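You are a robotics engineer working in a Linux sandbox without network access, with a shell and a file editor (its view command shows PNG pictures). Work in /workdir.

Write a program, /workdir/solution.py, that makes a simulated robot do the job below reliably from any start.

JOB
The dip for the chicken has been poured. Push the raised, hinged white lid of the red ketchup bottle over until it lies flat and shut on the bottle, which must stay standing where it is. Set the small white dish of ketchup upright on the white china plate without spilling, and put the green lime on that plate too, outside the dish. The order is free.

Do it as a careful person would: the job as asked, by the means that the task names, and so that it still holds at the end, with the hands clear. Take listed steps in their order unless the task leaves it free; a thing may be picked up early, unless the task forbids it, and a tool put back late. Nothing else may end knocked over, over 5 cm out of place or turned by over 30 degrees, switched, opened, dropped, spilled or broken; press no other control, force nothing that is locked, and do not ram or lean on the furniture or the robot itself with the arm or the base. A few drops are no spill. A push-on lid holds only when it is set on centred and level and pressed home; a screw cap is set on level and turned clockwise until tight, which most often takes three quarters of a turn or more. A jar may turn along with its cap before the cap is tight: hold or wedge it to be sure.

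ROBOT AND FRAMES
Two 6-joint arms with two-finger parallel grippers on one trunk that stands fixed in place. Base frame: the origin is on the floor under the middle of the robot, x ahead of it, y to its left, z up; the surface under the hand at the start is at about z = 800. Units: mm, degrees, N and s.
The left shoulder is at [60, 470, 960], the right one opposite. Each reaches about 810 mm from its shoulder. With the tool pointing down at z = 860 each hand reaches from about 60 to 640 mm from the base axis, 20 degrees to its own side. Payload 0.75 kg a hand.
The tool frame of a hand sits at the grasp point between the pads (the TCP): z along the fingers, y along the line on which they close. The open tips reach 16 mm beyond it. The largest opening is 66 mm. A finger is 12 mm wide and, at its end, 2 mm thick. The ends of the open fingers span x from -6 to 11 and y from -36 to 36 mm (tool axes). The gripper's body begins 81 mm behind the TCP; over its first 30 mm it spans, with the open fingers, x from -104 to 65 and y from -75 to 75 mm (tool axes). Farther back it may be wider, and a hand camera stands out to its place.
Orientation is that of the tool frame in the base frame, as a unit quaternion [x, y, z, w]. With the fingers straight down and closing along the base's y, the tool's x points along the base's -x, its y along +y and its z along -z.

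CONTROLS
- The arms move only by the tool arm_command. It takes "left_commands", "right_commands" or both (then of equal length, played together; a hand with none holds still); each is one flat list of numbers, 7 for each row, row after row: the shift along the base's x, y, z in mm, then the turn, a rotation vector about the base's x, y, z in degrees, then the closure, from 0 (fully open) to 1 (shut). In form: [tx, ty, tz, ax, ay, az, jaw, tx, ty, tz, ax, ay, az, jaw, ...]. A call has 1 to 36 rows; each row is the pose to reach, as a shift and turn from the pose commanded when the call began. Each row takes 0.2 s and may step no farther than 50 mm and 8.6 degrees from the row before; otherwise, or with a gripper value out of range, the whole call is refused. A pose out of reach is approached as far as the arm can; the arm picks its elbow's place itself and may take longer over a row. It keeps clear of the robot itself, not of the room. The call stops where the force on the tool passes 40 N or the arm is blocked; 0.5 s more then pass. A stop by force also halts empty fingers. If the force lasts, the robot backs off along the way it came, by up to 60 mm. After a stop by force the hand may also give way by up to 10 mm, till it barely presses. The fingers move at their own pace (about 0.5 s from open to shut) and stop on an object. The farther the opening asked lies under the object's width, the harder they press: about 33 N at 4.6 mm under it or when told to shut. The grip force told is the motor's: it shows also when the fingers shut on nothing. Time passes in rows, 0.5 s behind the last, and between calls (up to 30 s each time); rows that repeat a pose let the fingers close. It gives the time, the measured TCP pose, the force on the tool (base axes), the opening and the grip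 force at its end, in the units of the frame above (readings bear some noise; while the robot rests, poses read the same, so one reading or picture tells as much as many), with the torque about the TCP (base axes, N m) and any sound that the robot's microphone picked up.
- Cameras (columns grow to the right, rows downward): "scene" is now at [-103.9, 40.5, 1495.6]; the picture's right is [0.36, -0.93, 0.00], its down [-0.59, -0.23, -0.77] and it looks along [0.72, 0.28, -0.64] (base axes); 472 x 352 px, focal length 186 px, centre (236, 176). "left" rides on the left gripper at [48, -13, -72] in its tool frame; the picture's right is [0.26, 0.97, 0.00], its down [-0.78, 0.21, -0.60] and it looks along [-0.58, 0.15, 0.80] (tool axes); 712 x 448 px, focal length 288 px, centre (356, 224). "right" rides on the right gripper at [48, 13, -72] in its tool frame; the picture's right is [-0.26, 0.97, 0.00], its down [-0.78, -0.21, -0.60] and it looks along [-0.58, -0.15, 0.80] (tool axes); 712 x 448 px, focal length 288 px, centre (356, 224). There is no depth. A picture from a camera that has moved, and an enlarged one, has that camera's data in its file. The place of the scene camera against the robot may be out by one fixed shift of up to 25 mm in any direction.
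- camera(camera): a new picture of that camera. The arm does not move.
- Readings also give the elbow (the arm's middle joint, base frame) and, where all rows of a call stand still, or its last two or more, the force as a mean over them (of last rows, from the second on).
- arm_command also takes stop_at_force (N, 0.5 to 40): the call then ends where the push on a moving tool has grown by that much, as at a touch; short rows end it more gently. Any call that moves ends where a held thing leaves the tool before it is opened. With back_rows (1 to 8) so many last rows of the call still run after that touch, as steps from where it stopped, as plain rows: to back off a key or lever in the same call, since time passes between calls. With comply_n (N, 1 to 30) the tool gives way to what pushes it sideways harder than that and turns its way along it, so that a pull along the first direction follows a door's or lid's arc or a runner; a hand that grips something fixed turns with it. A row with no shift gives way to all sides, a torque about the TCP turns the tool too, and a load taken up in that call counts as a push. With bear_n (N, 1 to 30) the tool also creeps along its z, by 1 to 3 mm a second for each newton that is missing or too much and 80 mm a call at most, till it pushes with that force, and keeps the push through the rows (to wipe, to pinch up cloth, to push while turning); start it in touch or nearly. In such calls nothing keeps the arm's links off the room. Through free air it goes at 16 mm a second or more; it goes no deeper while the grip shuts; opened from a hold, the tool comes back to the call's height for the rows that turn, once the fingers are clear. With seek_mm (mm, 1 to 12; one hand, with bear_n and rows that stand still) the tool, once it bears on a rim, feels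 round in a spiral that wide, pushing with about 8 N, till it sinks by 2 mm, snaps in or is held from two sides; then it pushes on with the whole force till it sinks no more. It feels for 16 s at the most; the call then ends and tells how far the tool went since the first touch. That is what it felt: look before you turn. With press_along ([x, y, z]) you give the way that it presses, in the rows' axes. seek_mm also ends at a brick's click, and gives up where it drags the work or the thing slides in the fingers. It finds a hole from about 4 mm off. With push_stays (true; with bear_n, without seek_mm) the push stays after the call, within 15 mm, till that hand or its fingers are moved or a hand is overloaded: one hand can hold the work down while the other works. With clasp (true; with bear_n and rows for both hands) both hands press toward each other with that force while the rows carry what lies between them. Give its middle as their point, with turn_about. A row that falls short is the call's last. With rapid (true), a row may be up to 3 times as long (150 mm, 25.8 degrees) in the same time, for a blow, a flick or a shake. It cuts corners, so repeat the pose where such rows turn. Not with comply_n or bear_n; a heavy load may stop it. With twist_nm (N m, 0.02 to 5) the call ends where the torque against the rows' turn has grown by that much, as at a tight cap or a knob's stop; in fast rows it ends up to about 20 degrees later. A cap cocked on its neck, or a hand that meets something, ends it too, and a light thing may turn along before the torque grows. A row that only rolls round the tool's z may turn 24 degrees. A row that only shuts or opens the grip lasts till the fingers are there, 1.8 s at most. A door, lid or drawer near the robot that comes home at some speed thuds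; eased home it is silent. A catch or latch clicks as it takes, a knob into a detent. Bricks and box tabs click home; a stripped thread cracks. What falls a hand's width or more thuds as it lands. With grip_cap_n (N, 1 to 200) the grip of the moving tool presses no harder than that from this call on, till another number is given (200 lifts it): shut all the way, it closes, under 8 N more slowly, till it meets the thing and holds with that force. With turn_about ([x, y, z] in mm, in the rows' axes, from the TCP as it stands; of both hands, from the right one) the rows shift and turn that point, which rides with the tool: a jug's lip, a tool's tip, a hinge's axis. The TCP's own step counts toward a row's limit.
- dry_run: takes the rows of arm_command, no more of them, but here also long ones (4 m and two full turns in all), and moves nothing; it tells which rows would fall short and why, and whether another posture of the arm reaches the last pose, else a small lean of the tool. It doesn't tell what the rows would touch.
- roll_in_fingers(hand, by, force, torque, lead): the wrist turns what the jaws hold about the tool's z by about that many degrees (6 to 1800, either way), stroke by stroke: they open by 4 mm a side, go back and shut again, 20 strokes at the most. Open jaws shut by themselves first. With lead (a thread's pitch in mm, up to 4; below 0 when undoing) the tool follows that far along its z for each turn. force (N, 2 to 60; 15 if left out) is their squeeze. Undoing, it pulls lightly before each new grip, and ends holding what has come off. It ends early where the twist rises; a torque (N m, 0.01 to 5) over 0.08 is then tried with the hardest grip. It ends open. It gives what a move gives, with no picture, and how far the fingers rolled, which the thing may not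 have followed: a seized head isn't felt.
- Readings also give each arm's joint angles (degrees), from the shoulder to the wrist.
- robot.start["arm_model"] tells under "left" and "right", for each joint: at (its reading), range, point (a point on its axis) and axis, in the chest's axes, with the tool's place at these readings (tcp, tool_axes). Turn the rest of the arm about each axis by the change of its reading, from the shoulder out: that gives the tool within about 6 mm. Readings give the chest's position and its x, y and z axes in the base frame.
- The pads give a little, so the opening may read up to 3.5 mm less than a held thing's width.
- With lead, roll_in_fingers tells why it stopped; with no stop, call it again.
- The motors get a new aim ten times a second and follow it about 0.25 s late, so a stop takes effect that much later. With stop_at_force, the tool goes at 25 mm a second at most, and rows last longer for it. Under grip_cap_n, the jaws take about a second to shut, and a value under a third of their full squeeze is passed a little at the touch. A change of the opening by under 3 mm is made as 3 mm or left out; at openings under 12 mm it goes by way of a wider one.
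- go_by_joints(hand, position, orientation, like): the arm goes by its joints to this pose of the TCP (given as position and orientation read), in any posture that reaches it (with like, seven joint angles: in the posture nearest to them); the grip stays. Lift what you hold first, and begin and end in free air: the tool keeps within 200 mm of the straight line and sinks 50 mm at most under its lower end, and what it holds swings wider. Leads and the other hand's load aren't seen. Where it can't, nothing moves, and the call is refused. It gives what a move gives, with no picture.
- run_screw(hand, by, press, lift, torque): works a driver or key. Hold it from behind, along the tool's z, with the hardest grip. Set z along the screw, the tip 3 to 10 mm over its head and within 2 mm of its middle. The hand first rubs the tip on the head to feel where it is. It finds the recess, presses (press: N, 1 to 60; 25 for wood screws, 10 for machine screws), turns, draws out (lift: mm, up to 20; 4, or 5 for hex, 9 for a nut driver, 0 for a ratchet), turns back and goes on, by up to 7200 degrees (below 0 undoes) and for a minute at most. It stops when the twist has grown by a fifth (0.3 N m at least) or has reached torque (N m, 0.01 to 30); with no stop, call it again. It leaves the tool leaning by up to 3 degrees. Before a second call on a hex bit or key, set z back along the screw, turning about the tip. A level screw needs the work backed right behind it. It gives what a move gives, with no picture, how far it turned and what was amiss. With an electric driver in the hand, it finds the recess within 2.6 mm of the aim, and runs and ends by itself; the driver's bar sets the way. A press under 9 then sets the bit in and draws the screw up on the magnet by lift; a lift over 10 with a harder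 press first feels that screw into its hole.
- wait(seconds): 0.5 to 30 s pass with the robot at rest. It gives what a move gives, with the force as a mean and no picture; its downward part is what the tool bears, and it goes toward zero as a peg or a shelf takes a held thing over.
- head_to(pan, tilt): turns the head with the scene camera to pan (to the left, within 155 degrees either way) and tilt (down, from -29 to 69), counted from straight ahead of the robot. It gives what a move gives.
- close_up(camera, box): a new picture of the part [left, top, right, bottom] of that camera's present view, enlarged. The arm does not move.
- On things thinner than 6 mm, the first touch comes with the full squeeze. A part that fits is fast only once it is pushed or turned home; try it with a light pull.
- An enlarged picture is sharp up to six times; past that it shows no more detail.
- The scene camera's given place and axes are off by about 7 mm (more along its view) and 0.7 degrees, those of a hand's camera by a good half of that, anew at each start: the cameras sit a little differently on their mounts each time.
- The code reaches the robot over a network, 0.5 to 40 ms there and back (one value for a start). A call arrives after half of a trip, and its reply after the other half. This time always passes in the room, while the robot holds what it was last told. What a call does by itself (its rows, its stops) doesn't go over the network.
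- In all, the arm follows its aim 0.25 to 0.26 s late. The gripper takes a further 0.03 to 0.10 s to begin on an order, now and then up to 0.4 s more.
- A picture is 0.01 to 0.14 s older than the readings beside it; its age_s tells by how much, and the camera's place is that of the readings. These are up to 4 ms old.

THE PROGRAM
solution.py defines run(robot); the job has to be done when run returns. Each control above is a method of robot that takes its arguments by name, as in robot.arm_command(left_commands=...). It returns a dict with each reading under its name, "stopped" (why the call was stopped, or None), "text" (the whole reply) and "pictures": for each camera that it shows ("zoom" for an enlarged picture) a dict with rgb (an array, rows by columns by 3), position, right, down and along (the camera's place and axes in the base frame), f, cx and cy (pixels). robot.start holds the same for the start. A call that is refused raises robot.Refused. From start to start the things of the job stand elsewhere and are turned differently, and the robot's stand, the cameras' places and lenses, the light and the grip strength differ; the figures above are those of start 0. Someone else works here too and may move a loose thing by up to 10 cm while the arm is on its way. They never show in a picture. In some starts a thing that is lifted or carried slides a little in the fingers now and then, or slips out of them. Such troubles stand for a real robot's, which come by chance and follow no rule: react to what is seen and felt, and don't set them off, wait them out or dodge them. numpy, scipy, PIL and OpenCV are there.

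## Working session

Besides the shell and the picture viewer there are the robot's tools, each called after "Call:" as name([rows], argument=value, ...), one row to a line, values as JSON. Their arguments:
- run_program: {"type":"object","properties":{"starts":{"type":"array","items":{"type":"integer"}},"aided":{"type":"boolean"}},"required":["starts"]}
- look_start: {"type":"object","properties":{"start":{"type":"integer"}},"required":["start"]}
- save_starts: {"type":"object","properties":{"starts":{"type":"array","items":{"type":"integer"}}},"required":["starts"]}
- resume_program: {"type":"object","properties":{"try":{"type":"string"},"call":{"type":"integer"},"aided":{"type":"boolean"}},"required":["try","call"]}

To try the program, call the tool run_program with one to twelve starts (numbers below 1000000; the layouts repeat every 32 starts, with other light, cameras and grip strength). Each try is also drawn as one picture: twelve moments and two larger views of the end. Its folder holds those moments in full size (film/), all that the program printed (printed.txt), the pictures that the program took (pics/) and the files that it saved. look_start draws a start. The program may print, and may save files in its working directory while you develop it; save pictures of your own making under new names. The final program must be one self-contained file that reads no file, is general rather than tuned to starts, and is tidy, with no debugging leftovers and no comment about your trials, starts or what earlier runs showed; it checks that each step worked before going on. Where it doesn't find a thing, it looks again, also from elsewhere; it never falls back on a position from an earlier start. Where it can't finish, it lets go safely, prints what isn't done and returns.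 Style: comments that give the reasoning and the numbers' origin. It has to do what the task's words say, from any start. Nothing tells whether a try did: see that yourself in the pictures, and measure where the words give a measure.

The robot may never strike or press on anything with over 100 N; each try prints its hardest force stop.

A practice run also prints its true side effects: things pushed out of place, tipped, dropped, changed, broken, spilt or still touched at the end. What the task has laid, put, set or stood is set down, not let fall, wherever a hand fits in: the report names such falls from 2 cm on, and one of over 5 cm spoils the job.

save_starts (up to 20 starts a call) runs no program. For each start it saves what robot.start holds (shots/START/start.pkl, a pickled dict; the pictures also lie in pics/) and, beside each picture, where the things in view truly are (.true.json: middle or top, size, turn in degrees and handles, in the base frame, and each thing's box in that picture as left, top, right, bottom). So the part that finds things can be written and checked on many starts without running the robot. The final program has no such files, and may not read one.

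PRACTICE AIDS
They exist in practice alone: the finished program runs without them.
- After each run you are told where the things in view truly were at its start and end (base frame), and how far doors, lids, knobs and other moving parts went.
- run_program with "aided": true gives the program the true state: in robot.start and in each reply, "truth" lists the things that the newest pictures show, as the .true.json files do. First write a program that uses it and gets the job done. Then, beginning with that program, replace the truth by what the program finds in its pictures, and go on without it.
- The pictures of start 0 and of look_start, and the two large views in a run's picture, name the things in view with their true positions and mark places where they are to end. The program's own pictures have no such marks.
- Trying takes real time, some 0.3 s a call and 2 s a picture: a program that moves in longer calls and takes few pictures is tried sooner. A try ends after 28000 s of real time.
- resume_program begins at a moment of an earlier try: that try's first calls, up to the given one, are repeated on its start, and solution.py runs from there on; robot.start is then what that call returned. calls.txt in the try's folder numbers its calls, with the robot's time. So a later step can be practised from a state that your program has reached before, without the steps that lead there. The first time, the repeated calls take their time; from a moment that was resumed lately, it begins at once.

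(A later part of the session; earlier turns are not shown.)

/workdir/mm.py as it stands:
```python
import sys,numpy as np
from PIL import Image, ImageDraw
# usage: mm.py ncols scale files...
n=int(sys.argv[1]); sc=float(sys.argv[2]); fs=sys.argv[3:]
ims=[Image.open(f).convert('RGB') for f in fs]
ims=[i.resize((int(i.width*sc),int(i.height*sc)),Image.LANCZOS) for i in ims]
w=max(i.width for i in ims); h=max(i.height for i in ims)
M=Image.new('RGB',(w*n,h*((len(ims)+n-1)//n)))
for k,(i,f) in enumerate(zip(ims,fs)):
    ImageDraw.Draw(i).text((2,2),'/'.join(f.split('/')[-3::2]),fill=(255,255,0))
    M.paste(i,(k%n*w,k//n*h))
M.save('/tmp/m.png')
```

View /tmp/m1.png

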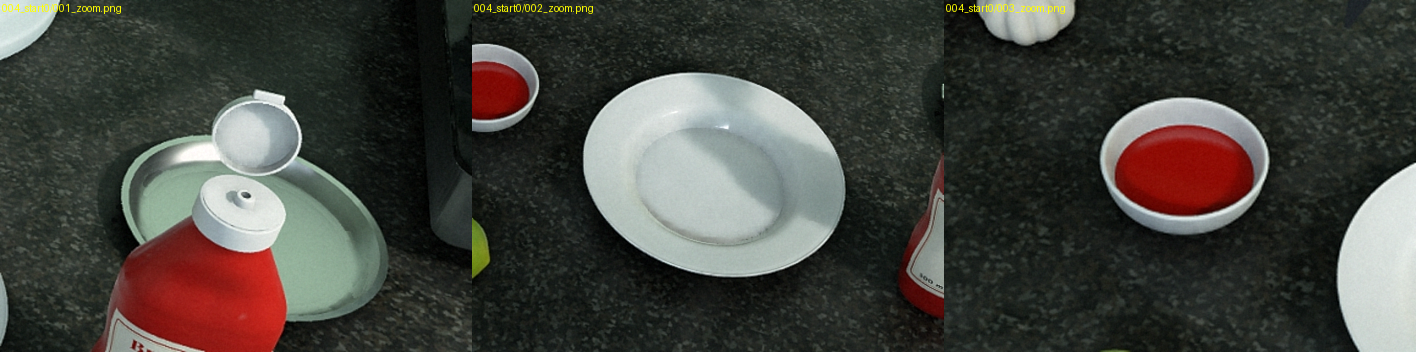

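View /tmp/m.png

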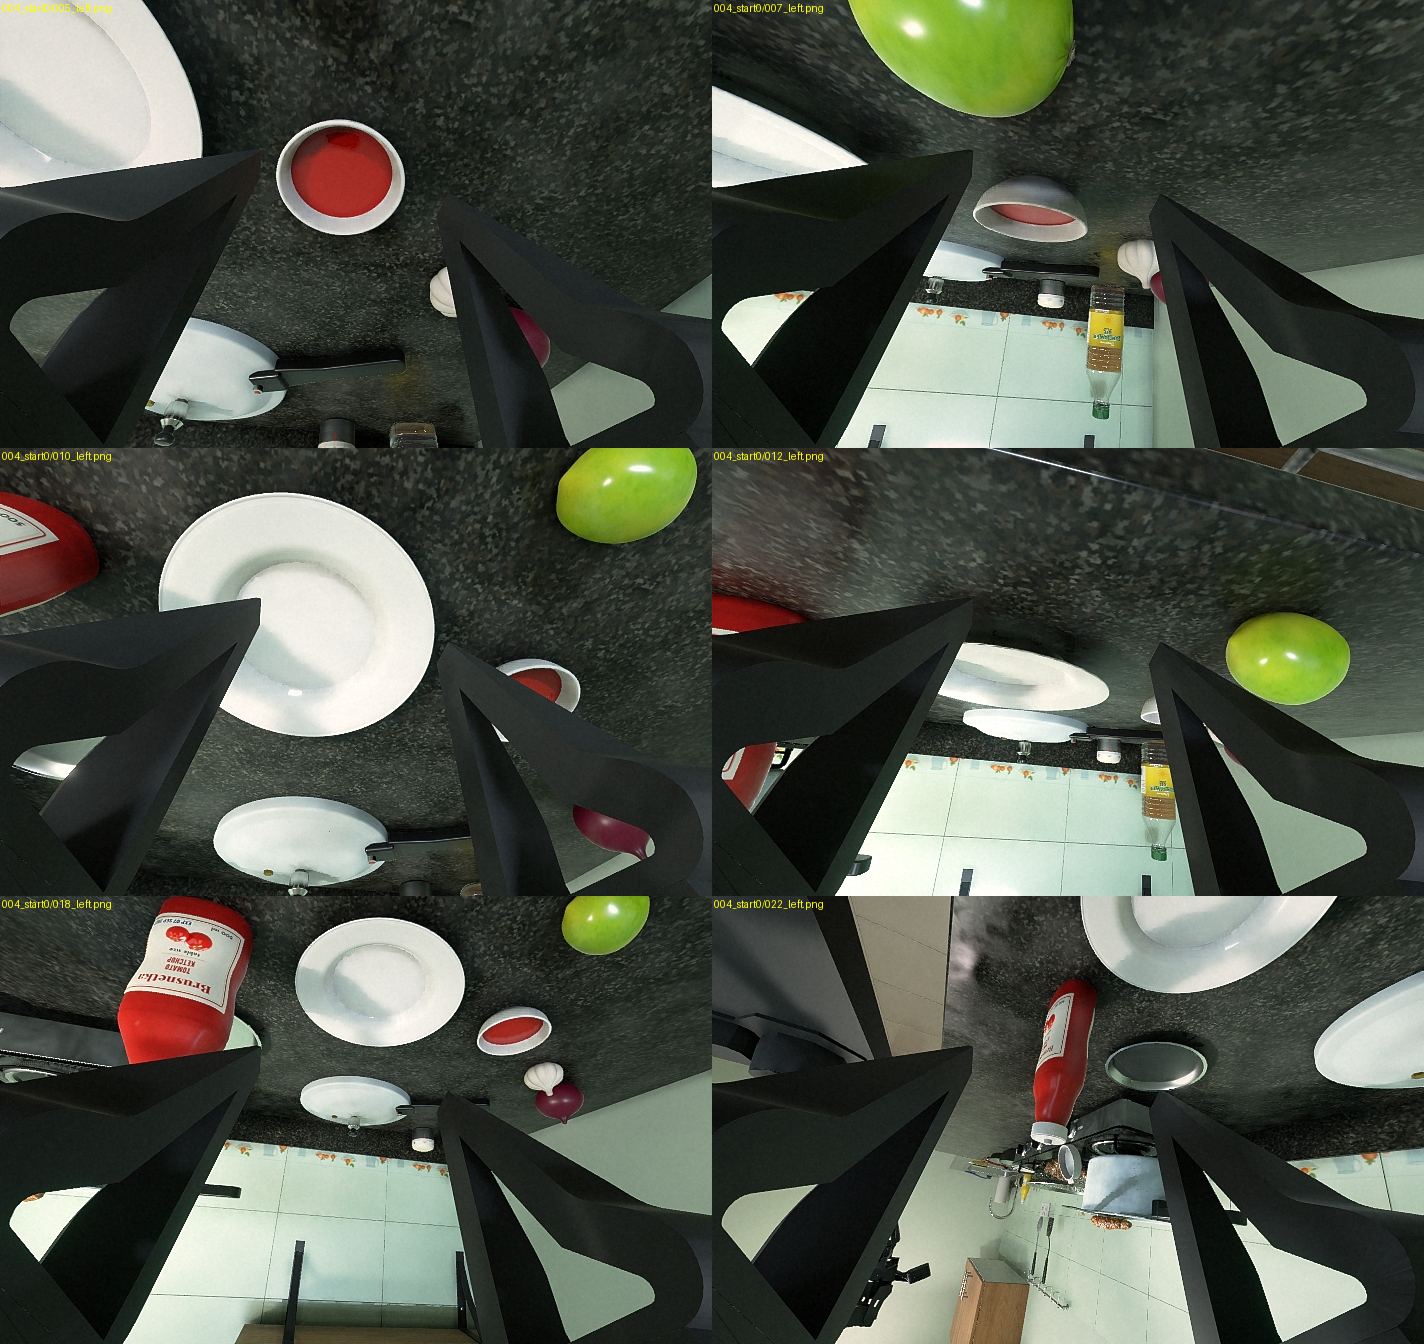

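```bash
mkdir -p /workdir/dev; cd /workdir/dev; cat > kin.py <<'E'
import numpy as np
from scipy.spatial.transform import Rotation as Rot
UP=np.array([0.,0.,1.])
def unit(v):
    v=np.asarray(v,float); return v/np.linalg.norm(v)
def turn(axis,deg): return Rot.from_rotvec(unit(axis)*deg,degrees=True).as_matrix()
def rotvec(R): return Rot.from_matrix(R).as_rotvec(degrees=True)
def heading(deg): return np.array([np.cos(np.radians(deg)),np.sin(np.radians(deg)),0.])
def frame(z,y):
    z=unit(z); y=unit(np.asarray(y,float)-z*(z@y)); return np.column_stack([np.cross(y,z),y,z])
L1,L2,L3,BEND=305.9,300.,200.,11.31
def ik(hand,p,R):
    s=1 if hand=='left' else -1
    S=np.array([60.,470.*s,960.])
    w=p-L3*R[:,2]-S
    az=np.degrees(np.arctan2(w[1],w[0])); d=np.linalg.norm(w)
    c=(d*d-L1*L1-L2*L2)/(2*L1*L2)
    if abs(c)>1: return None
    e=np.arccos(c)
    a=np.arctan2(np.hypot(w[0],w[1]),w[2])-np.arctan2(L2*np.sin(e),L1+L2*np.cos(e))
    j2=np.degrees(a)-BEND; j4=np.degrees(e)+BEND
    F=turn(UP,az)@turn([0,1,0],j2+j4)
    j5,j6,j7=Rot.from_matrix(F.T@R).as_euler('ZYZ',degrees=True)
    return np.array([-s*az,j2,j4,-s*j5,j6,-s*j7])
def fk(hand,q):
    s=1 if hand=='left' else -1
    S=np.array([60.,470.*s,960.])
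    A=turn(UP,-s*q[0])
    E=S+A@turn([0,1,0],q[1]+BEND)@UP*L1
    F=A@turn([0,1,0],q[1]+q[2]); W=E+F@UP*L2
    R=F@Rot.from_euler('ZYZ',[-s*q[3],q[4],-s*q[5]],degrees=True).as_matrix()
    return W+R[:,2]*L3,R
if __name__=='__main__':
    import pickle
    for s in (0,4,10):
        d=pickle.load(open(f'../shots/{s}/start.pkl','rb'))
        for h in('left','right'):
            print(ik(h,np.array(d[h+'_position']),Rot.from_quat(d[h+'_orientation']).as_matrix()).round(1),d[h+'_joint angles'])
    print(ik('left',np.array([380.4, 129.4, 1044.5]),Rot.from_quat([0.583, 0.755, -0.192, 0.231]).as_matrix()).round(1),[37.8, 3.5, 0.0, 95.7, 26.2, 55.6, -47.7])
    print(fk('left',[37.8, 3.5, 95.7, 26.2, 55.6, -47.7]))
    for s in range(6):
        d=pickle.load(open(f'../shots/{s}/start.pkl','rb'))
        for h in('left','right'):
            p=d['pictures'][h];R=Rot.from_quat(d[h+'_orientation']).as_matrix()
            print(h,(R.T@(p['position']-d[h+'_position'])).round(1),(R.T@p['along']).round(3),(R.T@p['right']).round(3))
E
python3 kin.py; cat ../shots/1/pics/000_scene.true.json | python3 -c "
import json,sys
for t in json.load(sys.stdin)['things']: print(t)"
```

```text
[4.970e+01 7.000e+00 6.510e+01 1.000e-01 1.086e+02 4.970e+01] [49.7, 7.1, 0.0, 65.1, 0.1, 108.5, 49.7]
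[-3.480e+01 -1.460e+01  9.150e+01 -1.000e-01  1.047e+02 -3.480e+01] [-34.8, -14.5, 0.0, 91.5, -0.1, 104.7, -34.8]
[ 4.890e+01 -1.300e+00  7.540e+01  1.000e-01  1.064e+02  4.900e+01] [48.9, -1.2, 0.0, 75.3, 0.2, 106.4, 48.9]
[-2.680e+01  4.800e+00  6.990e+01 -1.000e-01  1.073e+02 -2.680e+01] [-26.8, 4.8, 0.0, 69.9, -0.1, 107.3, -26.8]
[4.930e+01 2.300e+00 7.120e+01 1.000e-01 1.072e+02 4.920e+01] [49.2, 2.4, 0.0, 71.1, 0.2, 107.2, 49.1]
[ 60.   17.3  50.3   0.  113.   59.9] [60.0, 17.4, 0.0, 50.3, 0.0, 112.9, 59.9]
[ 37.8   3.4  95.8  26.3  55.6 -47.8] [37.8, 3.5, 0.0, 95.7, 26.2, 55.6, -47.7]
(array([ 380.55412623,  129.1448911 , 1043.54446554]), array([[-0.21363234,  0.96902992,  0.12386375],
       [ 0.79313962,  0.24606771, -0.55711778],
       [-0.57034267, -0.02077713, -0.82114405]]))
left [ 48.9 -12.5 -72. ] [-0.578  0.152  0.802] [0.255 0.967 0.001]
right [ 47.8  12.6 -72.5] [-0.576 -0.153  0.803] [-0.257  0.966 -0.   ]
left [ 48.  -13.5 -72.2] [-0.577  0.152  0.802] [ 0.255  0.967 -0.   ]
right [ 49.1  13.  -72.5] [-0.576 -0.153  0.803] [-0.256  0.967  0.   ]
left [ 49.1 -12.  -72. ] [-0.578  0.151  0.802] [0.254 0.967 0.001]
right [ 48.   13.1 -72.5] [-0.578 -0.152  0.802] [-0.257  0.966 -0.002]
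left [ 47.8 -12.7 -72.3] [-0.576  0.153  0.803] [ 0.255  0.967 -0.001]
right [ 48.6  12.2 -72.6] [-0.577 -0.152  0.802] [-0.256  0.967 -0.001]
left [ 48.2 -12.6 -72.2] [-0.578  0.152  0.802] [0.256 0.967 0.001]
right [ 48.5  12.2 -72.3] [-0.578 -0.153  0.802] [-0.255  0.967  0.   ]
left [ 47.8 -12.6 -72. ] [-0.577  0.152  0.803] [0.256 0.967 0.001]
right [ 48.4  12.  -72.5] [-0.577 -0.153  0.802] [-0.255  0.967  0.001]
{'name': 'tomato ketchup bottle flip lid', 'centre': [431.0, 7.0, 1014.0], 'handles': [[435.0, 7.0, 1036.0]], 'moves': 'turns', 'axis': [0.0, 1.0, 0.0], 'pivot': [420.0, 7.0, 997.0], 'now': 110.0, 'shut_open': [0.0, 150.0], 'box': [240, 165, 250, 176]}
{'name': 'dip dish', 'centre': [427.0, 396.0, 815.0], 'size': [85.0, 83.0, 30.0], 'yaw': 150.0, 'tilt': 0, 'foot_top_z': [800.0, 830.0], 'box': [154, 191, 172, 205]}
{'name': 'serving plate', 'centre': [430.0, 187.0, 812.0], 'size': [190.0, 187.0, 25.0], 'yaw': -90.0, 'tilt': 0, 'foot_top_z': [800.0, 825.0], 'box': [186, 185, 226, 216]}
{'name': 'lime', 'centre': [272.0, 227.0, 823.0], 'size': [59.0, 48.0, 46.0], 'yaw': -135.0, 'tilt': 0, 'foot_top_z': [800.0, 846.0], 'box': [184, 223, 197, 236]}
{'name': 'skimmer', 'centre': [624.0, -305.0, 1054.0], 'size': [347.0, 94.0, 6.0], 'yaw': 136.0, 'tilt': 1, 'foot_top_z': [1051.0, 1058.0], 'handles': [[542.0, -226.0, 1056.0]], 'box': [292, 127, 339, 154]}
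{'name': 'fried drumstick', 'centre': [615.0, -562.0, 936.0], 'size': [135.0, 53.0, 42.0], 'yaw': -90.0, 'tilt': 0, 'foot_top_z': [914.0, 957.0], 'box': [348, 157, 378, 167]}
{'name': 'fried thigh', 'centre': [644.0, -495.0, 943.0], 'size': [74.0, 63.0, 56.0], 'yaw': -90.0, 'tilt': 0, 'foot_top_z': [914.0, 971.0], 'box': [340, 151, 356, 164]}
{'name': 'left burner knob', 'centre': [575.0, -400.0, 858.0], 'handles': [[564.0, -400.0, 858.0]], 'moves': 'turns', 'axis': [-1.0, 0.03, 0.0], 'pivot': [586.0, -401.0, 858.0], 'now': -0.0, 'shut_open': [0.0, 170.0], 'box': [321, 173, 330, 183]}
{'name': 'mesh colander', 'centre': [659.0, -552.0, 945.0], 'size': [244.0, 244.0, 101.0], 'yaw': -90.0, 'tilt': 0, 'foot_top_z': [895.0, 996.0], 'box': [335, 134, 392, 170]}
{'name': 'long fried chicken piece', 'centre': [715.0, -386.0, 1072.0], 'size': [110.0, 64.0, 30.0], 'yaw': -90.0, 'tilt': 1, 'foot_top_z': [1057.0, 1087.0], 'box': [316, 122, 342, 131]}
{'name': 'middle burner knob', 'centre': [567.0, -630.0, 858.0], 'handles': [[556.0, -630.0, 858.0]], 'moves': 'turns', 'axis': [-1.0, 0.03, 0.0], 'pivot': [578.0, -630.0, 858.0], 'now': -0.0, 'shut_open': [0.0, 170.0], 'box': [368, 176, 378, 186]}
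{'name': 'tomato ketchup bottle', 'centre': [400.0, 7.0, 898.0], 'size': [82.0, 52.0, 195.0], 'yaw': -90.0, 'tilt': 0, 'foot_top_z': [800.0, 995.0], 'box': [235, 176, 254, 213]}
{'name': 'small fried chicken piece', 'centre': [692.0, -477.0, 944.0], 'size': [42.0, 69.0, 49.0], 'yaw': -89.0, 'tilt': 8, 'foot_top_z': [915.0, 972.0], 'box': [338, 145, 345, 154]}
{'name': 'fried drumstick', 'centre': [681.0, -553.0, 938.0], 'size': [108.0, 80.0, 46.0], 'yaw': -90.0, 'tilt': 0, 'foot_top_z': [914.0, 961.0], 'box': [347, 149, 361, 158]}
{'name': 'fried thigh', 'centre': [665.0, -611.0, 938.0], 'size': [64.0, 107.0, 47.0], 'yaw': -90.0, 'tilt': 0, 'foot_top_z': [914.0, 962.0], 'box': [361, 149, 378, 162]}
```

```bash
cd /workdir/dev; cat > lib0.py <<'E'
class Hand:
    def __init__(s,robot,name):
        s.robot,s.name=robot,name; s.take(robot.start); s.cp,s.cR=s.p.copy(),s.R.copy(); s.jaw=0.
    def take(s,r):
        s.r=r; n=s.name
        s.p=np.array(r[n+'_position'],float); s.R=Rot.from_quat(r[n+'_orientation']).as_matrix()
        s.width=r[n+'_width']; s.force=np.array(r[n+'_ft_force']); s.q=np.array(r[n+'_joint angles'])[[0,1,3,4,5,6]]
    def path(s,poses,step=30.,astep=6.,jaw=None,hold=1,tag='',**kw):
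        if jaw is not None: s.jaw=jaw
        seq=[];p,R=s.cp,s.cR
        for P,Q in poses:
            P=np.array(P,float); w=rotvec(Q@R.T)
            n=int(max(np.linalg.norm(P-p)/step,np.linalg.norm(w)/astep))+1
            seq+=[(p+(P-p)*i/n,Rot.from_rotvec(w*i/n,degrees=True).as_matrix()@R) for i in range(1,n+1)]
            p,R=P,Q
        seq+=seq[-1:]*hold
        for k in range(0,len(seq),36):
            rows=[]
            for P,Q in seq[k:k+36]: rows+=[*(P-s.cp),*rotvec(Q@s.cR.T),s.jaw]
            r=s.robot.arm_command(**{s.name+'_commands':[float(x) for x in rows]},**kw)
            s.take(r); s.cp,s.cR=P,Q
            extra=[l for l in r['text'].split('\n') if not l.startswith(('left_','right_','chest','head','clock','left joints','right joints'))]
            qc=ik(s.name,P,Q)
            print(f'{tag} t={r["clock"]} cmd',P.round(1),'err',(s.p-P).round(1),rotvec(s.R@Q.T).round(1),'F',s.force,'w',s.width,r[s.name+'_grasp_force'],'q',s.q,'dq',None if qc is None else (s.q-qc).round(1),r['stopped'],extra)
            if r['stopped'] or any('reach' in l for l in extra):
                s.cp,s.cR=s.p.copy(),s.R.copy(); break
        return r
    def go(s,P,Q=None,**kw): return s.path([(P,s.cR if Q is None else Q)],**kw)
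    def settle(s,P,Q,n=2,**kw):
        s.go(P,Q,**kw)
        for i in range(n):
            e=P-s.p; w=rotvec(Q@s.R.T)
            if np.linalg.norm(e)<1: break
            s.go(s.cp+e,Rot.from_rotvec(w,degrees=True).as_matrix()@s.cR,tag='  settle')
def box(p, pt, r):
    d=np.array(pt)-p['position']; z=d@p['along']
    u=p['cx']+p['f']*(d@p['right'])/z; v=p['cy']+p['f']*(d@p['down'])/z; s=p['f']*r/z
    return [int(u-s),int(v-s),int(u+s),int(v+s)]
def tr(r,names=('tomato','dip','serving','lime')):
    out=[]
    for t in r.get('truth',[]):
        if t['name'].startswith(names):
            out.append(f"{t['name'][-8:]} {t['centre']} "+(f"ang {t['now']}" if 'now' in t else f"yaw {t['yaw']} tilt {t['tilt']}"))
    print('      TRUE',' | '.join(out))
def lean(az,t): 
    z=heading(az)*np.sin(np.radians(t))-UP*np.cos(np.radians(t))
    return frame(z,heading(az+90))
E
cat > e1.py <<'E'
def run(robot):
    s=robot.start; T={t['name']:t for t in s['truth']}; sc=s['pictures']['scene']
    L=Hand(robot,'left')
    piv=np.array(T['tomato ketchup bottle flip lid']['pivot'])
    def shot(hand=True):
        r=robot.close_up(camera='scene',box=box(sc,piv,90)); tr(r)
        if hand: robot.camera(camera='left')
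    R=lean(-65,55)
    z=R[:,2]
    L.settle(piv+[-20,110,110],R); shot()
    L.settle(piv+[-10,60,60],R); shot()
    def tcp(a,r,off):
        a=np.radians(a); u=np.array([-np.cos(a),0,np.sin(a)]); n=np.array([np.sin(a),0,np.cos(a)])
        return piv+u*r+n*off-z*12
    L.settle(tcp(110,32,40)+[0,50,10],R,jaw=1); shot()
    L.settle(tcp(110,32,35),R); shot()
    for a in (110,95,80,60,40,20,8,0):
        tr(L.go(tcp(a,32,14),step=4,tag=f'a{a}')); shot()
    for d in (3,6,9):
        tr(L.go(tcp(0,32,14-d),step=2,tag=f'd{d}')); shot(False)
    L.go(tcp(0,32,50),step=10); shot()
    L.go(piv+[-20,110,110]); shot()
E
cat > mk.sh <<'E'
#!/bin/bash
cd /workdir/dev; (sed '/^if __name__/,$d' kin.py; cat lib0.py $1) > ../solution.py
E
chmod +x mk.sh; ./mk.sh e1.py
```

```text
(no output)
```

Call:
run_program(starts=[0], aided=true)

```text
start 0: the program ran to its end; ended at 34 s after 55 calls; force stops 0; side effects: none; picture: runs/005_start0/film.png
truly, at the start (base frame, mm): tomato ketchup bottle flip lid middle [481.0, -88.0, 1014.0], turned to 110.0 degrees (shut 0.0, open 150.0); dip dish middle [495.0, 276.0, 815.0], turned -70.0 degrees; serving plate middle [480.0, 92.0, 812.0], turned -90.0 degrees; lime middle [349.0, 246.0, 823.0], turned 93.0 degrees; tomato ketchup bottle middle [450.0, -88.0, 898.0], turned -90.0 degrees; fried drumstick middle [665.0, -612.0, 936.0], turned -90.0 degrees; middle burner knob middle [617.0, -680.0, 858.0], turned to -0.0 degrees (shut 0.0, open 170.0)
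truly, at the end (base frame, mm): tomato ketchup bottle flip lid middle [434.0, -88.0, 1003.0], turned to 5.2 degrees (shut 0.0, open 150.0); dip dish middle [495.0, 276.0, 815.0], turned -70.0 degrees; serving plate middle [480.0, 92.0, 812.0], turned -90.0 degrees; lime middle [349.0, 246.0, 823.0], turned 93.0 degrees; tomato ketchup bottle middle [442.0, -88.0, 899.0], turned -90.0 degrees; raw chicken plate middle [635.0, -143.0, 809.0], turned -90.0 degrees; fried drumstick middle [665.0, -612.0, 936.0], turned -90.0 degrees; middle burner knob middle [617.0, -680.0, 858.0], turned to -0.0 degrees (shut 0.0, open 170.0)
truly, parts that move: tomato ketchup bottle flip lid turns from 0 (shut) to 150 (open) degrees: 110 at the start, 5.2 to 110 on the way, 5.2 at the end; middle burner knob turns from 0 (shut) to 170 (open) degrees: -0 at the start, -0 to -0 on the way, -0 at the end; left burner knob turns from 0 (shut) to 170 (open) degrees: -0 at the start, -0 to -0 on the way, -0 at the end
90.0 tilt 13
      TRUE flip lid [405.0, -89.0, 1002.0] ang 5.2 | dip dish [495.0, 276.0, 815.0] yaw -70.0 tilt 0 | ng plate [480.0, 92.0, 812.0] yaw -90.0 tilt 0 | lime [349.0, 246.0, 823.0] yaw 93.0 tilt 0 | p bottle [428.0, -89.0, 900.0] yaw -90.0 tilt 13
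d6 t=28.9 cmd [ 433.8  -79.1 1011.9] err [  0.7   1.1 -20.9] [ 1.2  1.6 -0.4] F [ 14.3 -16.2   0.4] w 0.0 25.8 q [ 52.8  33.   70.5  23.4  25.  -28.3] dq [-0.4  1.7  0.2  2.2  0.5 -2. ] None []
      TRUE flip lid [405.0, -89.0, 1002.0] ang 5.2 | dip dish [495.0, 276.0, 815.0] yaw -70.0 tilt 0 | ng plate [480.0, 92.0, 812.0] yaw -90.0 tilt 0 | lime [349.0, 246.0, 823.0] yaw 93.0 tilt 0 | p bottle [428.0, -89.0, 900.0] yaw -90.0 tilt 13
      TRUE flip lid [405.0, -89.0, 1002.0] ang 5.2 | dip dish [495.0, 276.0, 815.0] yaw -70.0 tilt 0 | ng plate [480.0, 92.0, 812.0] yaw -90.0 tilt 0 | lime [349.0, 246.0, 823.0] yaw 93.0 tilt 0 | p bottle [428.0, -89.0, 900.0] yaw -90.0 tilt 13
d9 t=30.1 cmd [ 433.8  -79.1 1008.9] err [ -0.    1.2 -20.1] [ 1.2  1.7 -0.6] F [ 10.4 -11.6   0.9] w 0.0 25.5 q [ 52.8  33.   71.   24.   24.6 -29. ] dq [-0.4  1.5  0.3  2.4  0.6 -2.3] None []
      TRUE flip lid [404.0, -89.0, 1002.0] ang 5.2 | dip dish [495.0, 276.0, 815.0] yaw -70.0 tilt 0 | ng plate [480.0, 92.0, 812.0] yaw -90.0 tilt 0 | lime [349.0, 246.0, 823.0] yaw 93.0 tilt 0 | p bottle [428.0, -89.0, 900.0] yaw -90.0 tilt 13
      TRUE flip lid [404.0, -89.0, 1002.0] ang 5.2 | dip dish [495.0, 276.0, 815.0] yaw -70.0 tilt 0 | ng plate [480.0, 92.0, 812.0] yaw -90.0 tilt 0 | lime [349.0, 246.0, 823.0] yaw 93.0 tilt 0 | p bottle [428.0, -89.0, 900.0] yaw -90.0 tilt 13
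 t=31.9 cmd [ 433.8  -79.1 1053.9] err [  0.5   1.  -31.6] [ 2.   2.1 -0.6] F [-2.2  2.6 -9.5] w 0.0 25.9 q [ 52.8  32.   65.7  18.9  31.3 -23.4] dq [-0.4  2.   1.2  2.1 -0.  -2.1] None []
      TRUE flip lid [415.0, -89.0, 1003.0] ang 5.2 | dip dish [495.0, 276.0, 815.0] yaw -70.0 tilt 0 | ng plate [480.0, 92.0, 812.0] yaw -90.0 tilt 0 | lime [349.0, 246.0, 823.0] yaw 93.0 tilt 0 | p bottle [433.0, -88.0, 900.0] yaw -90.0 tilt 10
 t=33.5 cmd [ 450.   22. 1107.] err [  2.6  -2.8 -16.6] [ 0.8  1.7 -0.5] F [ 13.3 -15.5   2.8] w 0.0 25.8 q [ 43.2  17.1  77.2  29.9  37.3 -37.2] dq [-0.3  1.9 -0.4  1.4  0.6 -1.1] None []
      TRUE flip lid [442.0, -87.0, 1003.0] ang 5.2 | dip dish [495.0, 276.0, 815.0] yaw -70.0 tilt 0 | ng plate [480.0, 92.0, 812.0] yaw -90.0 tilt 0 | lime [349.0, 246.0, 823.0] yaw 93.0 tilt 0 | p bottle [446.0, -88.0, 898.0] yaw -90.0 tilt 2
```

```bash
cd /workdir/runs/005_start0; sed -E 's/\| dip dish.*\| p bottle/| bottle/' printed.txt | uniq; ls pics | grep png | tr '\n' ' '; cd ../..; python3 mm.py 5 0.75 runs/005_start0/pics/*zoom.png
```

```text
 t=3.6 cmd [ 450.   22. 1107.] err [-3.7  2.7 -4.7] [ 0.3  1.3 -1. ] F [-12.9  10.9  -5.1] w 66.0 0.0 q [ 42.6  15.7  76.9  31.   40.  -38.1] dq [-0.4 -0.   0.6  1.7  1.2 -1.4] None []
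  settle t=4.5 cmd [ 453.7   19.3 1111.7] err [-0.6  2.9 -2.5] [-0.1  0.9 -0.8] F [-4.   5.9 -0.3] w 66.0 0.1 q [ 42.9  16.   75.8  29.3  38.5 -36.9] dq [-0.6  0.   0.3  1.9  0.9 -1.9] None []
  settle t=5.5 cmd [ 450.6   19.1 1109.5] err [ 1.5  2.4 -1.4] [-0.2  0.7 -0.4] F [-2.6  3.5 -1.1] w 66.0 0.0 q [ 43.1  16.1  75.8  28.7  38.6 -36.1] dq [-0.6  0.3 -0.1  1.5  0.7 -1.3] None []
      TRUE flip lid [481.0, -88.0, 1014.0] ang 110.0 | bottle [450.0, -88.0, 898.0] yaw -90.0 tilt 0
 t=6.9 cmd [ 460.  -28. 1057.] err [-1.4  4.6 -5.5] [ 0.5  0.8 -0.5] F [-12.8  13.7  -2.3] w 66.0 0.0 q [ 46.1  25.3  71.9  29.5  34.  -36.5] dq [-0.5 -0.2  1.   1.3  0.7 -1.6] None []
  settle t=7.8 cmd [ 461.4  -32.6 1062.5] err [-1.3  4.3 -5.2] [ 0.1  1.2 -0.6] F [-12.8  14.6  -2.8] w 66.0 0.0 q [ 46.4  25.7  70.7  29.2  33.4 -35.5] dq [-0.7 -0.1  1.   2.5  0.7 -2.2] None []
      TRUE flip lid [481.0, -88.0, 1014.0] ang 110.0 | bottle [450.0, -88.0, 898.0] yaw -90.0 tilt 0
 t=9.3 cmd [ 514.4  -29.1 1030.3] err [-3.5  1.4 -3.9] [ 0.2  0.8 -0.5] F [-17.6  15.1  -4.8] w 0.0 25.4 q [ 42.2  35.   60.5  32.8  37.1 -40.7] dq [-0.1 -0.2  0.8  0.9  0.4 -0.7] None []
  settle t=10.2 cmd [ 517.9  -30.5 1034.1] err [-3.8  2.6 -5.6] [ 0.4  1.2 -1.1] F [-15.3  14.   -3.2] w 0.0 25.9 q [ 42.1  35.4  59.6  32.3  37.3 -40.5] dq [-0.3 -0.1  0.9  1.5  1.  -1.4] None []
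  settle t=11.2 cmd [ 518.1  -31.7 1035.9] err [-1.   3.5 -5.3] [ 0.3  0.9 -0.8] F [-3.5  4.5  0.9] w 0.0 26.3 q [ 42.1  35.4  59.5  32.   36.4 -40.3] dq [-0.6 -0.   0.7  1.8  0.8 -2. ] None []
      TRUE flip lid [481.0, -88.0, 1014.0] ang 110.0 | bottle [450.0, -88.0, 898.0] yaw -90.0 tilt 0
 t=12.4 cmd [ 509.7  -79.1 1022. ] err [ 0.1  3.3 -6.7] [ 0.2  0.8 -0.6] F [-20.6  22.4  -5.3] w 0.0 25.7 q [ 46.   44.4  45.9  25.8  39.9 -31.6] dq [-0.5  0.1  1.   1.8  0.2 -1.8] None []
  settle t=13.3 cmd [ 509.6  -82.4 1028.7] err [-0.9  3.3 -8.8] [ 0.4  1.  -0.9] F [-15.6  16.9  -3.1] w 0.0 25.7 q [ 46.5  44.5  44.9  24.3  39.9 -30.1] dq [-0.5  0.   1.2  2.1  0.3 -2.2] None []
  settle t=14.3 cmd [ 510.5  -82.4 1030.7] err [ 0.3  3.4 -7.4] [ 0.3  1.  -0.4] F [-20.2  20.8  -6.5] w 0.0 25.9 q [ 46.5  44.5  44.4  23.5  39.9 -29.1] dq [-0.5  0.   1.1  1.7  0.3 -1.5] None []
      TRUE flip lid [481.0, -88.0, 1014.0] ang 110.0 | bottle [450.0, -88.0, 898.0] yaw -90.0 tilt 0
a110 t=16.3 cmd [ 489.9  -79.1 1029.2] err [  3.6   2.4 -27.9] [ 1.5  2.2 -0.3] F [ 22.1 -21.1   3.7] w 0.0 25.4 q [ 47.7  41.6  53.2  24.1  35.4 -29.7] dq [-0.7  2.2  0.3  1.8  0.4 -1.5] None []
      TRUE flip lid [468.0, -90.0, 1018.0] ang 98.6 | bottle [446.0, -89.0, 898.0] yaw -90.0 tilt 2
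a95 t=17.7 cmd [ 482.6  -79.1 1034.5] err [  1.4   0.9 -30. ] [ 1.6  2.1 -0.5] F [ 21.5 -21.8   1.6] w 0.0 25.6 q [ 48.5  40.2  54.9  23.6  35.  -29.2] dq [-0.5  2.2  0.5  2.   0.3 -1.9] None []
      TRUE flip lid [462.0, -88.0, 1016.0] ang 57.1 | bottle [450.0, -88.0, 898.0] yaw -90.0 tilt 0
a80 t=19.2 cmd [ 474.1  -79.1 1037.8] err [  3.8   1.7 -29.7] [ 1.7  2.  -0.4] F [ 20.5 -21.    2.2] w 0.0 25.4 q [ 49.   38.9  56.6  22.8  34.5 -28.4] dq [-0.7  2.4  0.1  1.8  0.6 -1.9] None []
      TRUE flip lid [453.0, -88.0, 1009.0] ang 26.1 | bottle [450.0, -88.0, 898.0] yaw -90.0 tilt 0
a60 t=20.8 cmd [ 462.   -79.1 1038.6] err [  2.8   1.3 -28.2] [ 1.6  2.1 -0.5] F [ 19.2 -19.5   2.1] w 0.0 25.8 q [ 50.   36.7  60.   22.3  32.9 -27.6] dq [-0.7  2.2  0.2  2.   0.6 -2. ] None []
      TRUE flip lid [441.0, -88.0, 1008.0] ang 20.6 | bottle [445.0, -88.0, 899.0] yaw -90.0 tilt 3
a40 t=22.4 cmd [ 450.3  -79.1 1035.2] err [  2.6   0.8 -25.3] [ 1.5  1.8 -0.6] F [ 18.1 -18.9   2.9] w 0.0 25.6 q [ 51.1  34.9  63.5  22.   30.7 -27.1] dq [-0.6  2.1  0.1  2.1  0.5 -2.1] None []
      TRUE flip lid [430.0, -90.0, 1003.0] ang 5.2 | bottle [440.0, -89.0, 899.0] yaw -90.0 tilt 6
a20 t=24.0 cmd [ 440.6  -79.1 1028. ] err [  3.1   1.5 -22.9] [ 1.3  1.7 -0.5] F [ 16.5 -19.4   1.2] w 0.0 25.6 q [ 51.9  33.6  66.7  22.   28.4 -27. ] dq [-0.7  2.  -0.1  2.1  0.6 -2.1] None []
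      TRUE flip lid [420.0, -90.0, 1003.0] ang 5.2 | bottle [435.0, -89.0, 900.0] yaw -90.0 tilt 9
a8 t=25.3 cmd [ 436.1  -79.1 1022.2] err [  2.3   1.1 -24. ] [ 1.5  1.9 -0.5] F [ 16.1 -18.7   1.6] w 0.0 25.5 q [ 52.4  33.3  68.5  22.2  27.  -27.1] dq [-0.6  2.1 -0.1  2.1  0.6 -1.9] None []
      TRUE flip lid [411.0, -90.0, 1002.0] ang 5.2 | bottle [431.0, -89.0, 900.0] yaw -90.0 tilt 11
a0 t=26.5 cmd [ 433.8  -79.1 1017.9] err [  1.5   1.3 -25.7] [ 1.6  2.  -0.4] F [ 16.5 -17.8   1.1] w 0.0 25.8 q [ 52.7  33.1  69.9  22.7  25.9 -27.6] dq [-0.5  2.   0.3  2.2  0.5 -2.1] None []
      TRUE flip lid [407.0, -89.0, 1002.0] ang 5.2 | bottle [429.0, -89.0, 900.0] yaw -90.0 tilt 12
d3 t=27.7 cmd [ 433.8  -79.1 1014.9] err [  0.5   1.6 -24.7] [ 1.5  1.9 -0.5] F [ 11.6 -13.5  -1. ] w 0.0 25.9 q [ 52.8  33.1  70.4  23.   25.4 -27.9] dq [-0.4  1.9  0.4  2.2  0.4 -2. ] None []
      TRUE flip lid [405.0, -89.0, 1002.0] ang 5.2 | bottle [428.0, -89.0, 900.0] yaw -90.0 tilt 13
d6 t=28.9 cmd [ 433.8  -79.1 1011.9] err [  0.7   1.1 -20.9] [ 1.2  1.6 -0.4] F [ 14.3 -16.2   0.4] w 0.0 25.8 q [ 52.8  33.   70.5  23.4  25.  -28.3] dq [-0.4  1.7  0.2  2.2  0.5 -2. ] None []
      TRUE flip lid [405.0, -89.0, 1002.0] ang 5.2 | bottle [428.0, -89.0, 900.0] yaw -90.0 tilt 13
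d9 t=30.1 cmd [ 433.8  -79.1 1008.9] err [ -0.    1.2 -20.1] [ 1.2  1.7 -0.6] F [ 10.4 -11.6   0.9] w 0.0 25.5 q [ 52.8  33.   71.   24.   24.6 -29. ] dq [-0.4  1.5  0.3  2.4  0.6 -2.3] None []
      TRUE flip lid [404.0, -89.0, 1002.0] ang 5.2 | bottle [428.0, -89.0, 900.0] yaw -90.0 tilt 13
 t=31.9 cmd [ 433.8  -79.1 1053.9] err [  0.5   1.  -31.6] [ 2.   2.1 -0.6] F [-2.2  2.6 -9.5] w 0.0 25.9 q [ 52.8  32.   65.7  18.9  31.3 -23.4] dq [-0.4  2.   1.2  2.1 -0.  -2.1] None []
      TRUE flip lid [415.0, -89.0, 1003.0] ang 5.2 | bottle [433.0, -88.0, 900.0] yaw -90.0 tilt 10
 t=33.5 cmd [ 450.   22. 1107.] err [  2.6  -2.8 -16.6] [ 0.8  1.7 -0.5] F [ 13.3 -15.5   2.8] w 0.0 25.8 q [ 43.2  17.1  77.2  29.9  37.3 -37.2] dq [-0.3  1.9 -0.4  1.4  0.6 -1.1] None []
      TRUE flip lid [442.0, -87.0, 1003.0] ang 5.2 | bottle [446.0, -88.0, 898.0] yaw -90.0 tilt 2
000_left.png 000_right.png 000_scene.png 005_zoom.png 006_left.png 009_zoom.png 010_left.png 015_zoom.png 016_left.png 020_zoom.png 021_left.png 024_zoom.png 025_left.png 027_zoom.png 028_left.png 030_zoom.png 031_left.png 033_zoom.png 034_left.png 037_zoom.png 038_left.png 040_zoom.png 041_left.png 043_zoom.png 044_left.png 046_zoom.png 047_left.png 050_zoom.png 052_zoom.png 054_zoom.png 056_zoom.png 057_left.png 060_zoom.png 061_left.png 
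```

View /tmp/m.png

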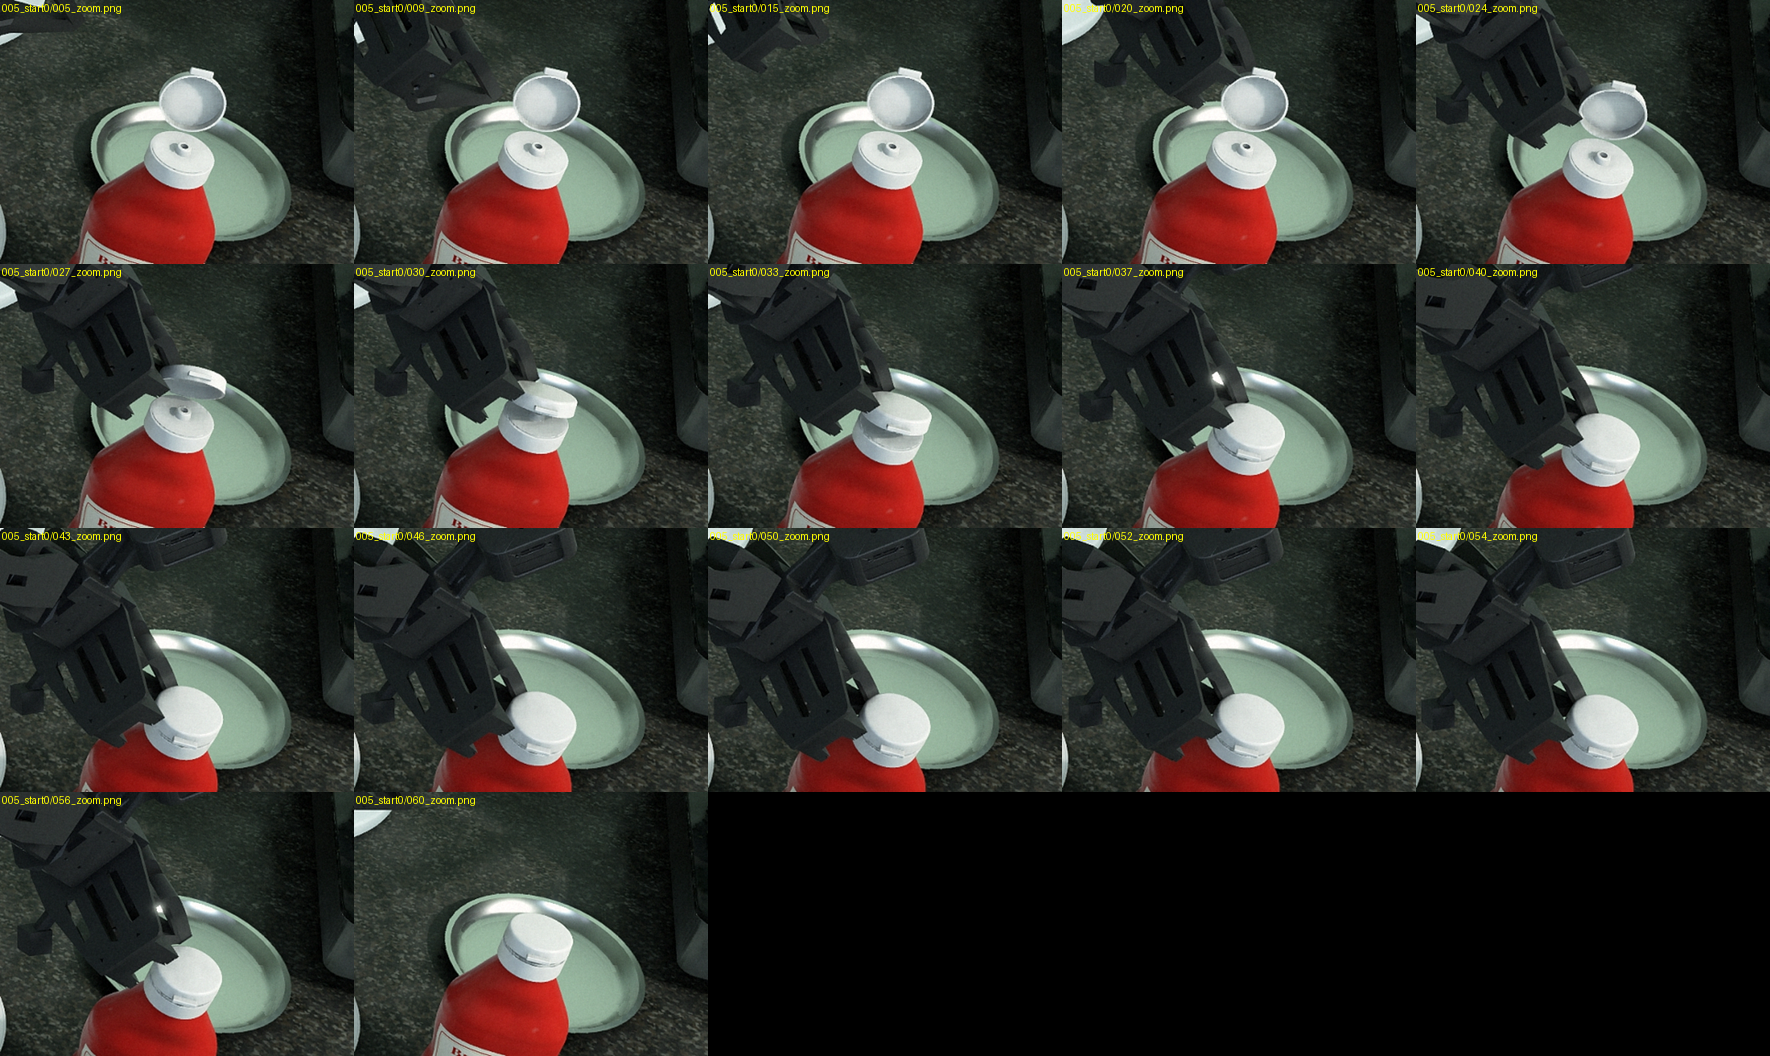

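```bash
cd /workdir/dev; cat > e2.py <<'E'
import pickle
def run(robot):
    s=robot.start; T={t['name']:t for t in s['truth']}; sc=s['pictures']['scene']
    L=Hand(robot,'left'); log=[]; rng=np.random.default_rng(1)
    pl=np.array(T['serving plate']['centre']); di=np.array(T['dip dish']['centre']); piv=np.array(T['tomato ketchup bottle flip lid']['pivot'])
    zs=[]
    for c,r in((pl,110),(di,75),(piv,75),(np.array(T['lime']['centre']),75)):
        zs.append(robot.close_up(camera='scene',box=box(sc,c,r))['pictures']['zoom'])
    def go(P,R,pic=False):
        c0=(L.cp.copy(),L.cR.copy()); q0=L.q.copy()
        r=L.go(P,R,hold=2)
        e=dict(P=L.cp,R=L.cR,c0=c0,q0=q0,r={k:v for k,v in r.items() if k!='pictures'})
        if pic: e['pic']=robot.camera(camera='left')['pictures']['left']
        log.append(e)
    mid=(pl+di)/2
    def wig(P,R):
        for k in range(3):
            go(P+rng.normal(size=3)*[12,12,8],R)
    rz=turn(UP,90)
    for P,R in [(mid+[-60,0,180],lean(0,0)),(di+[-40,0,110],lean(0,0)),(pl+[-60,30,130],lean(-20,10)),(mid+[-20,0,170],lean(-40,20)),
                (mid+[-20,0,170],lean(-40,20)@turn(UP,-90)),(di+[-20,20,90],lean(-40,20)@turn(UP,-90)),(pl+[-20,30,110],lean(-40,20)@turn(UP,-90)),
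                (mid+[-20,0,170],lean(-40,20)),
                (mid+[-20,0,170],lean(-40,20)@turn(UP,90)),(di+[-20,20,90],lean(-40,20)@turn(UP,90)),(pl+[-20,30,110],lean(-40,20)@turn(UP,90)),(mid+[-20,0,170],lean(-40,20)),
                (piv+[-30,170,130],lean(-60,40)),(piv+[-20,100,110],lean(-60,45))]:
        go(P,R,True); wig(P,R)
    pickle.dump(dict(log=log,truth=T,zs=zs),open('log.pkl','wb'))
E
./mk.sh e2.py
```

```text
(no output)
```

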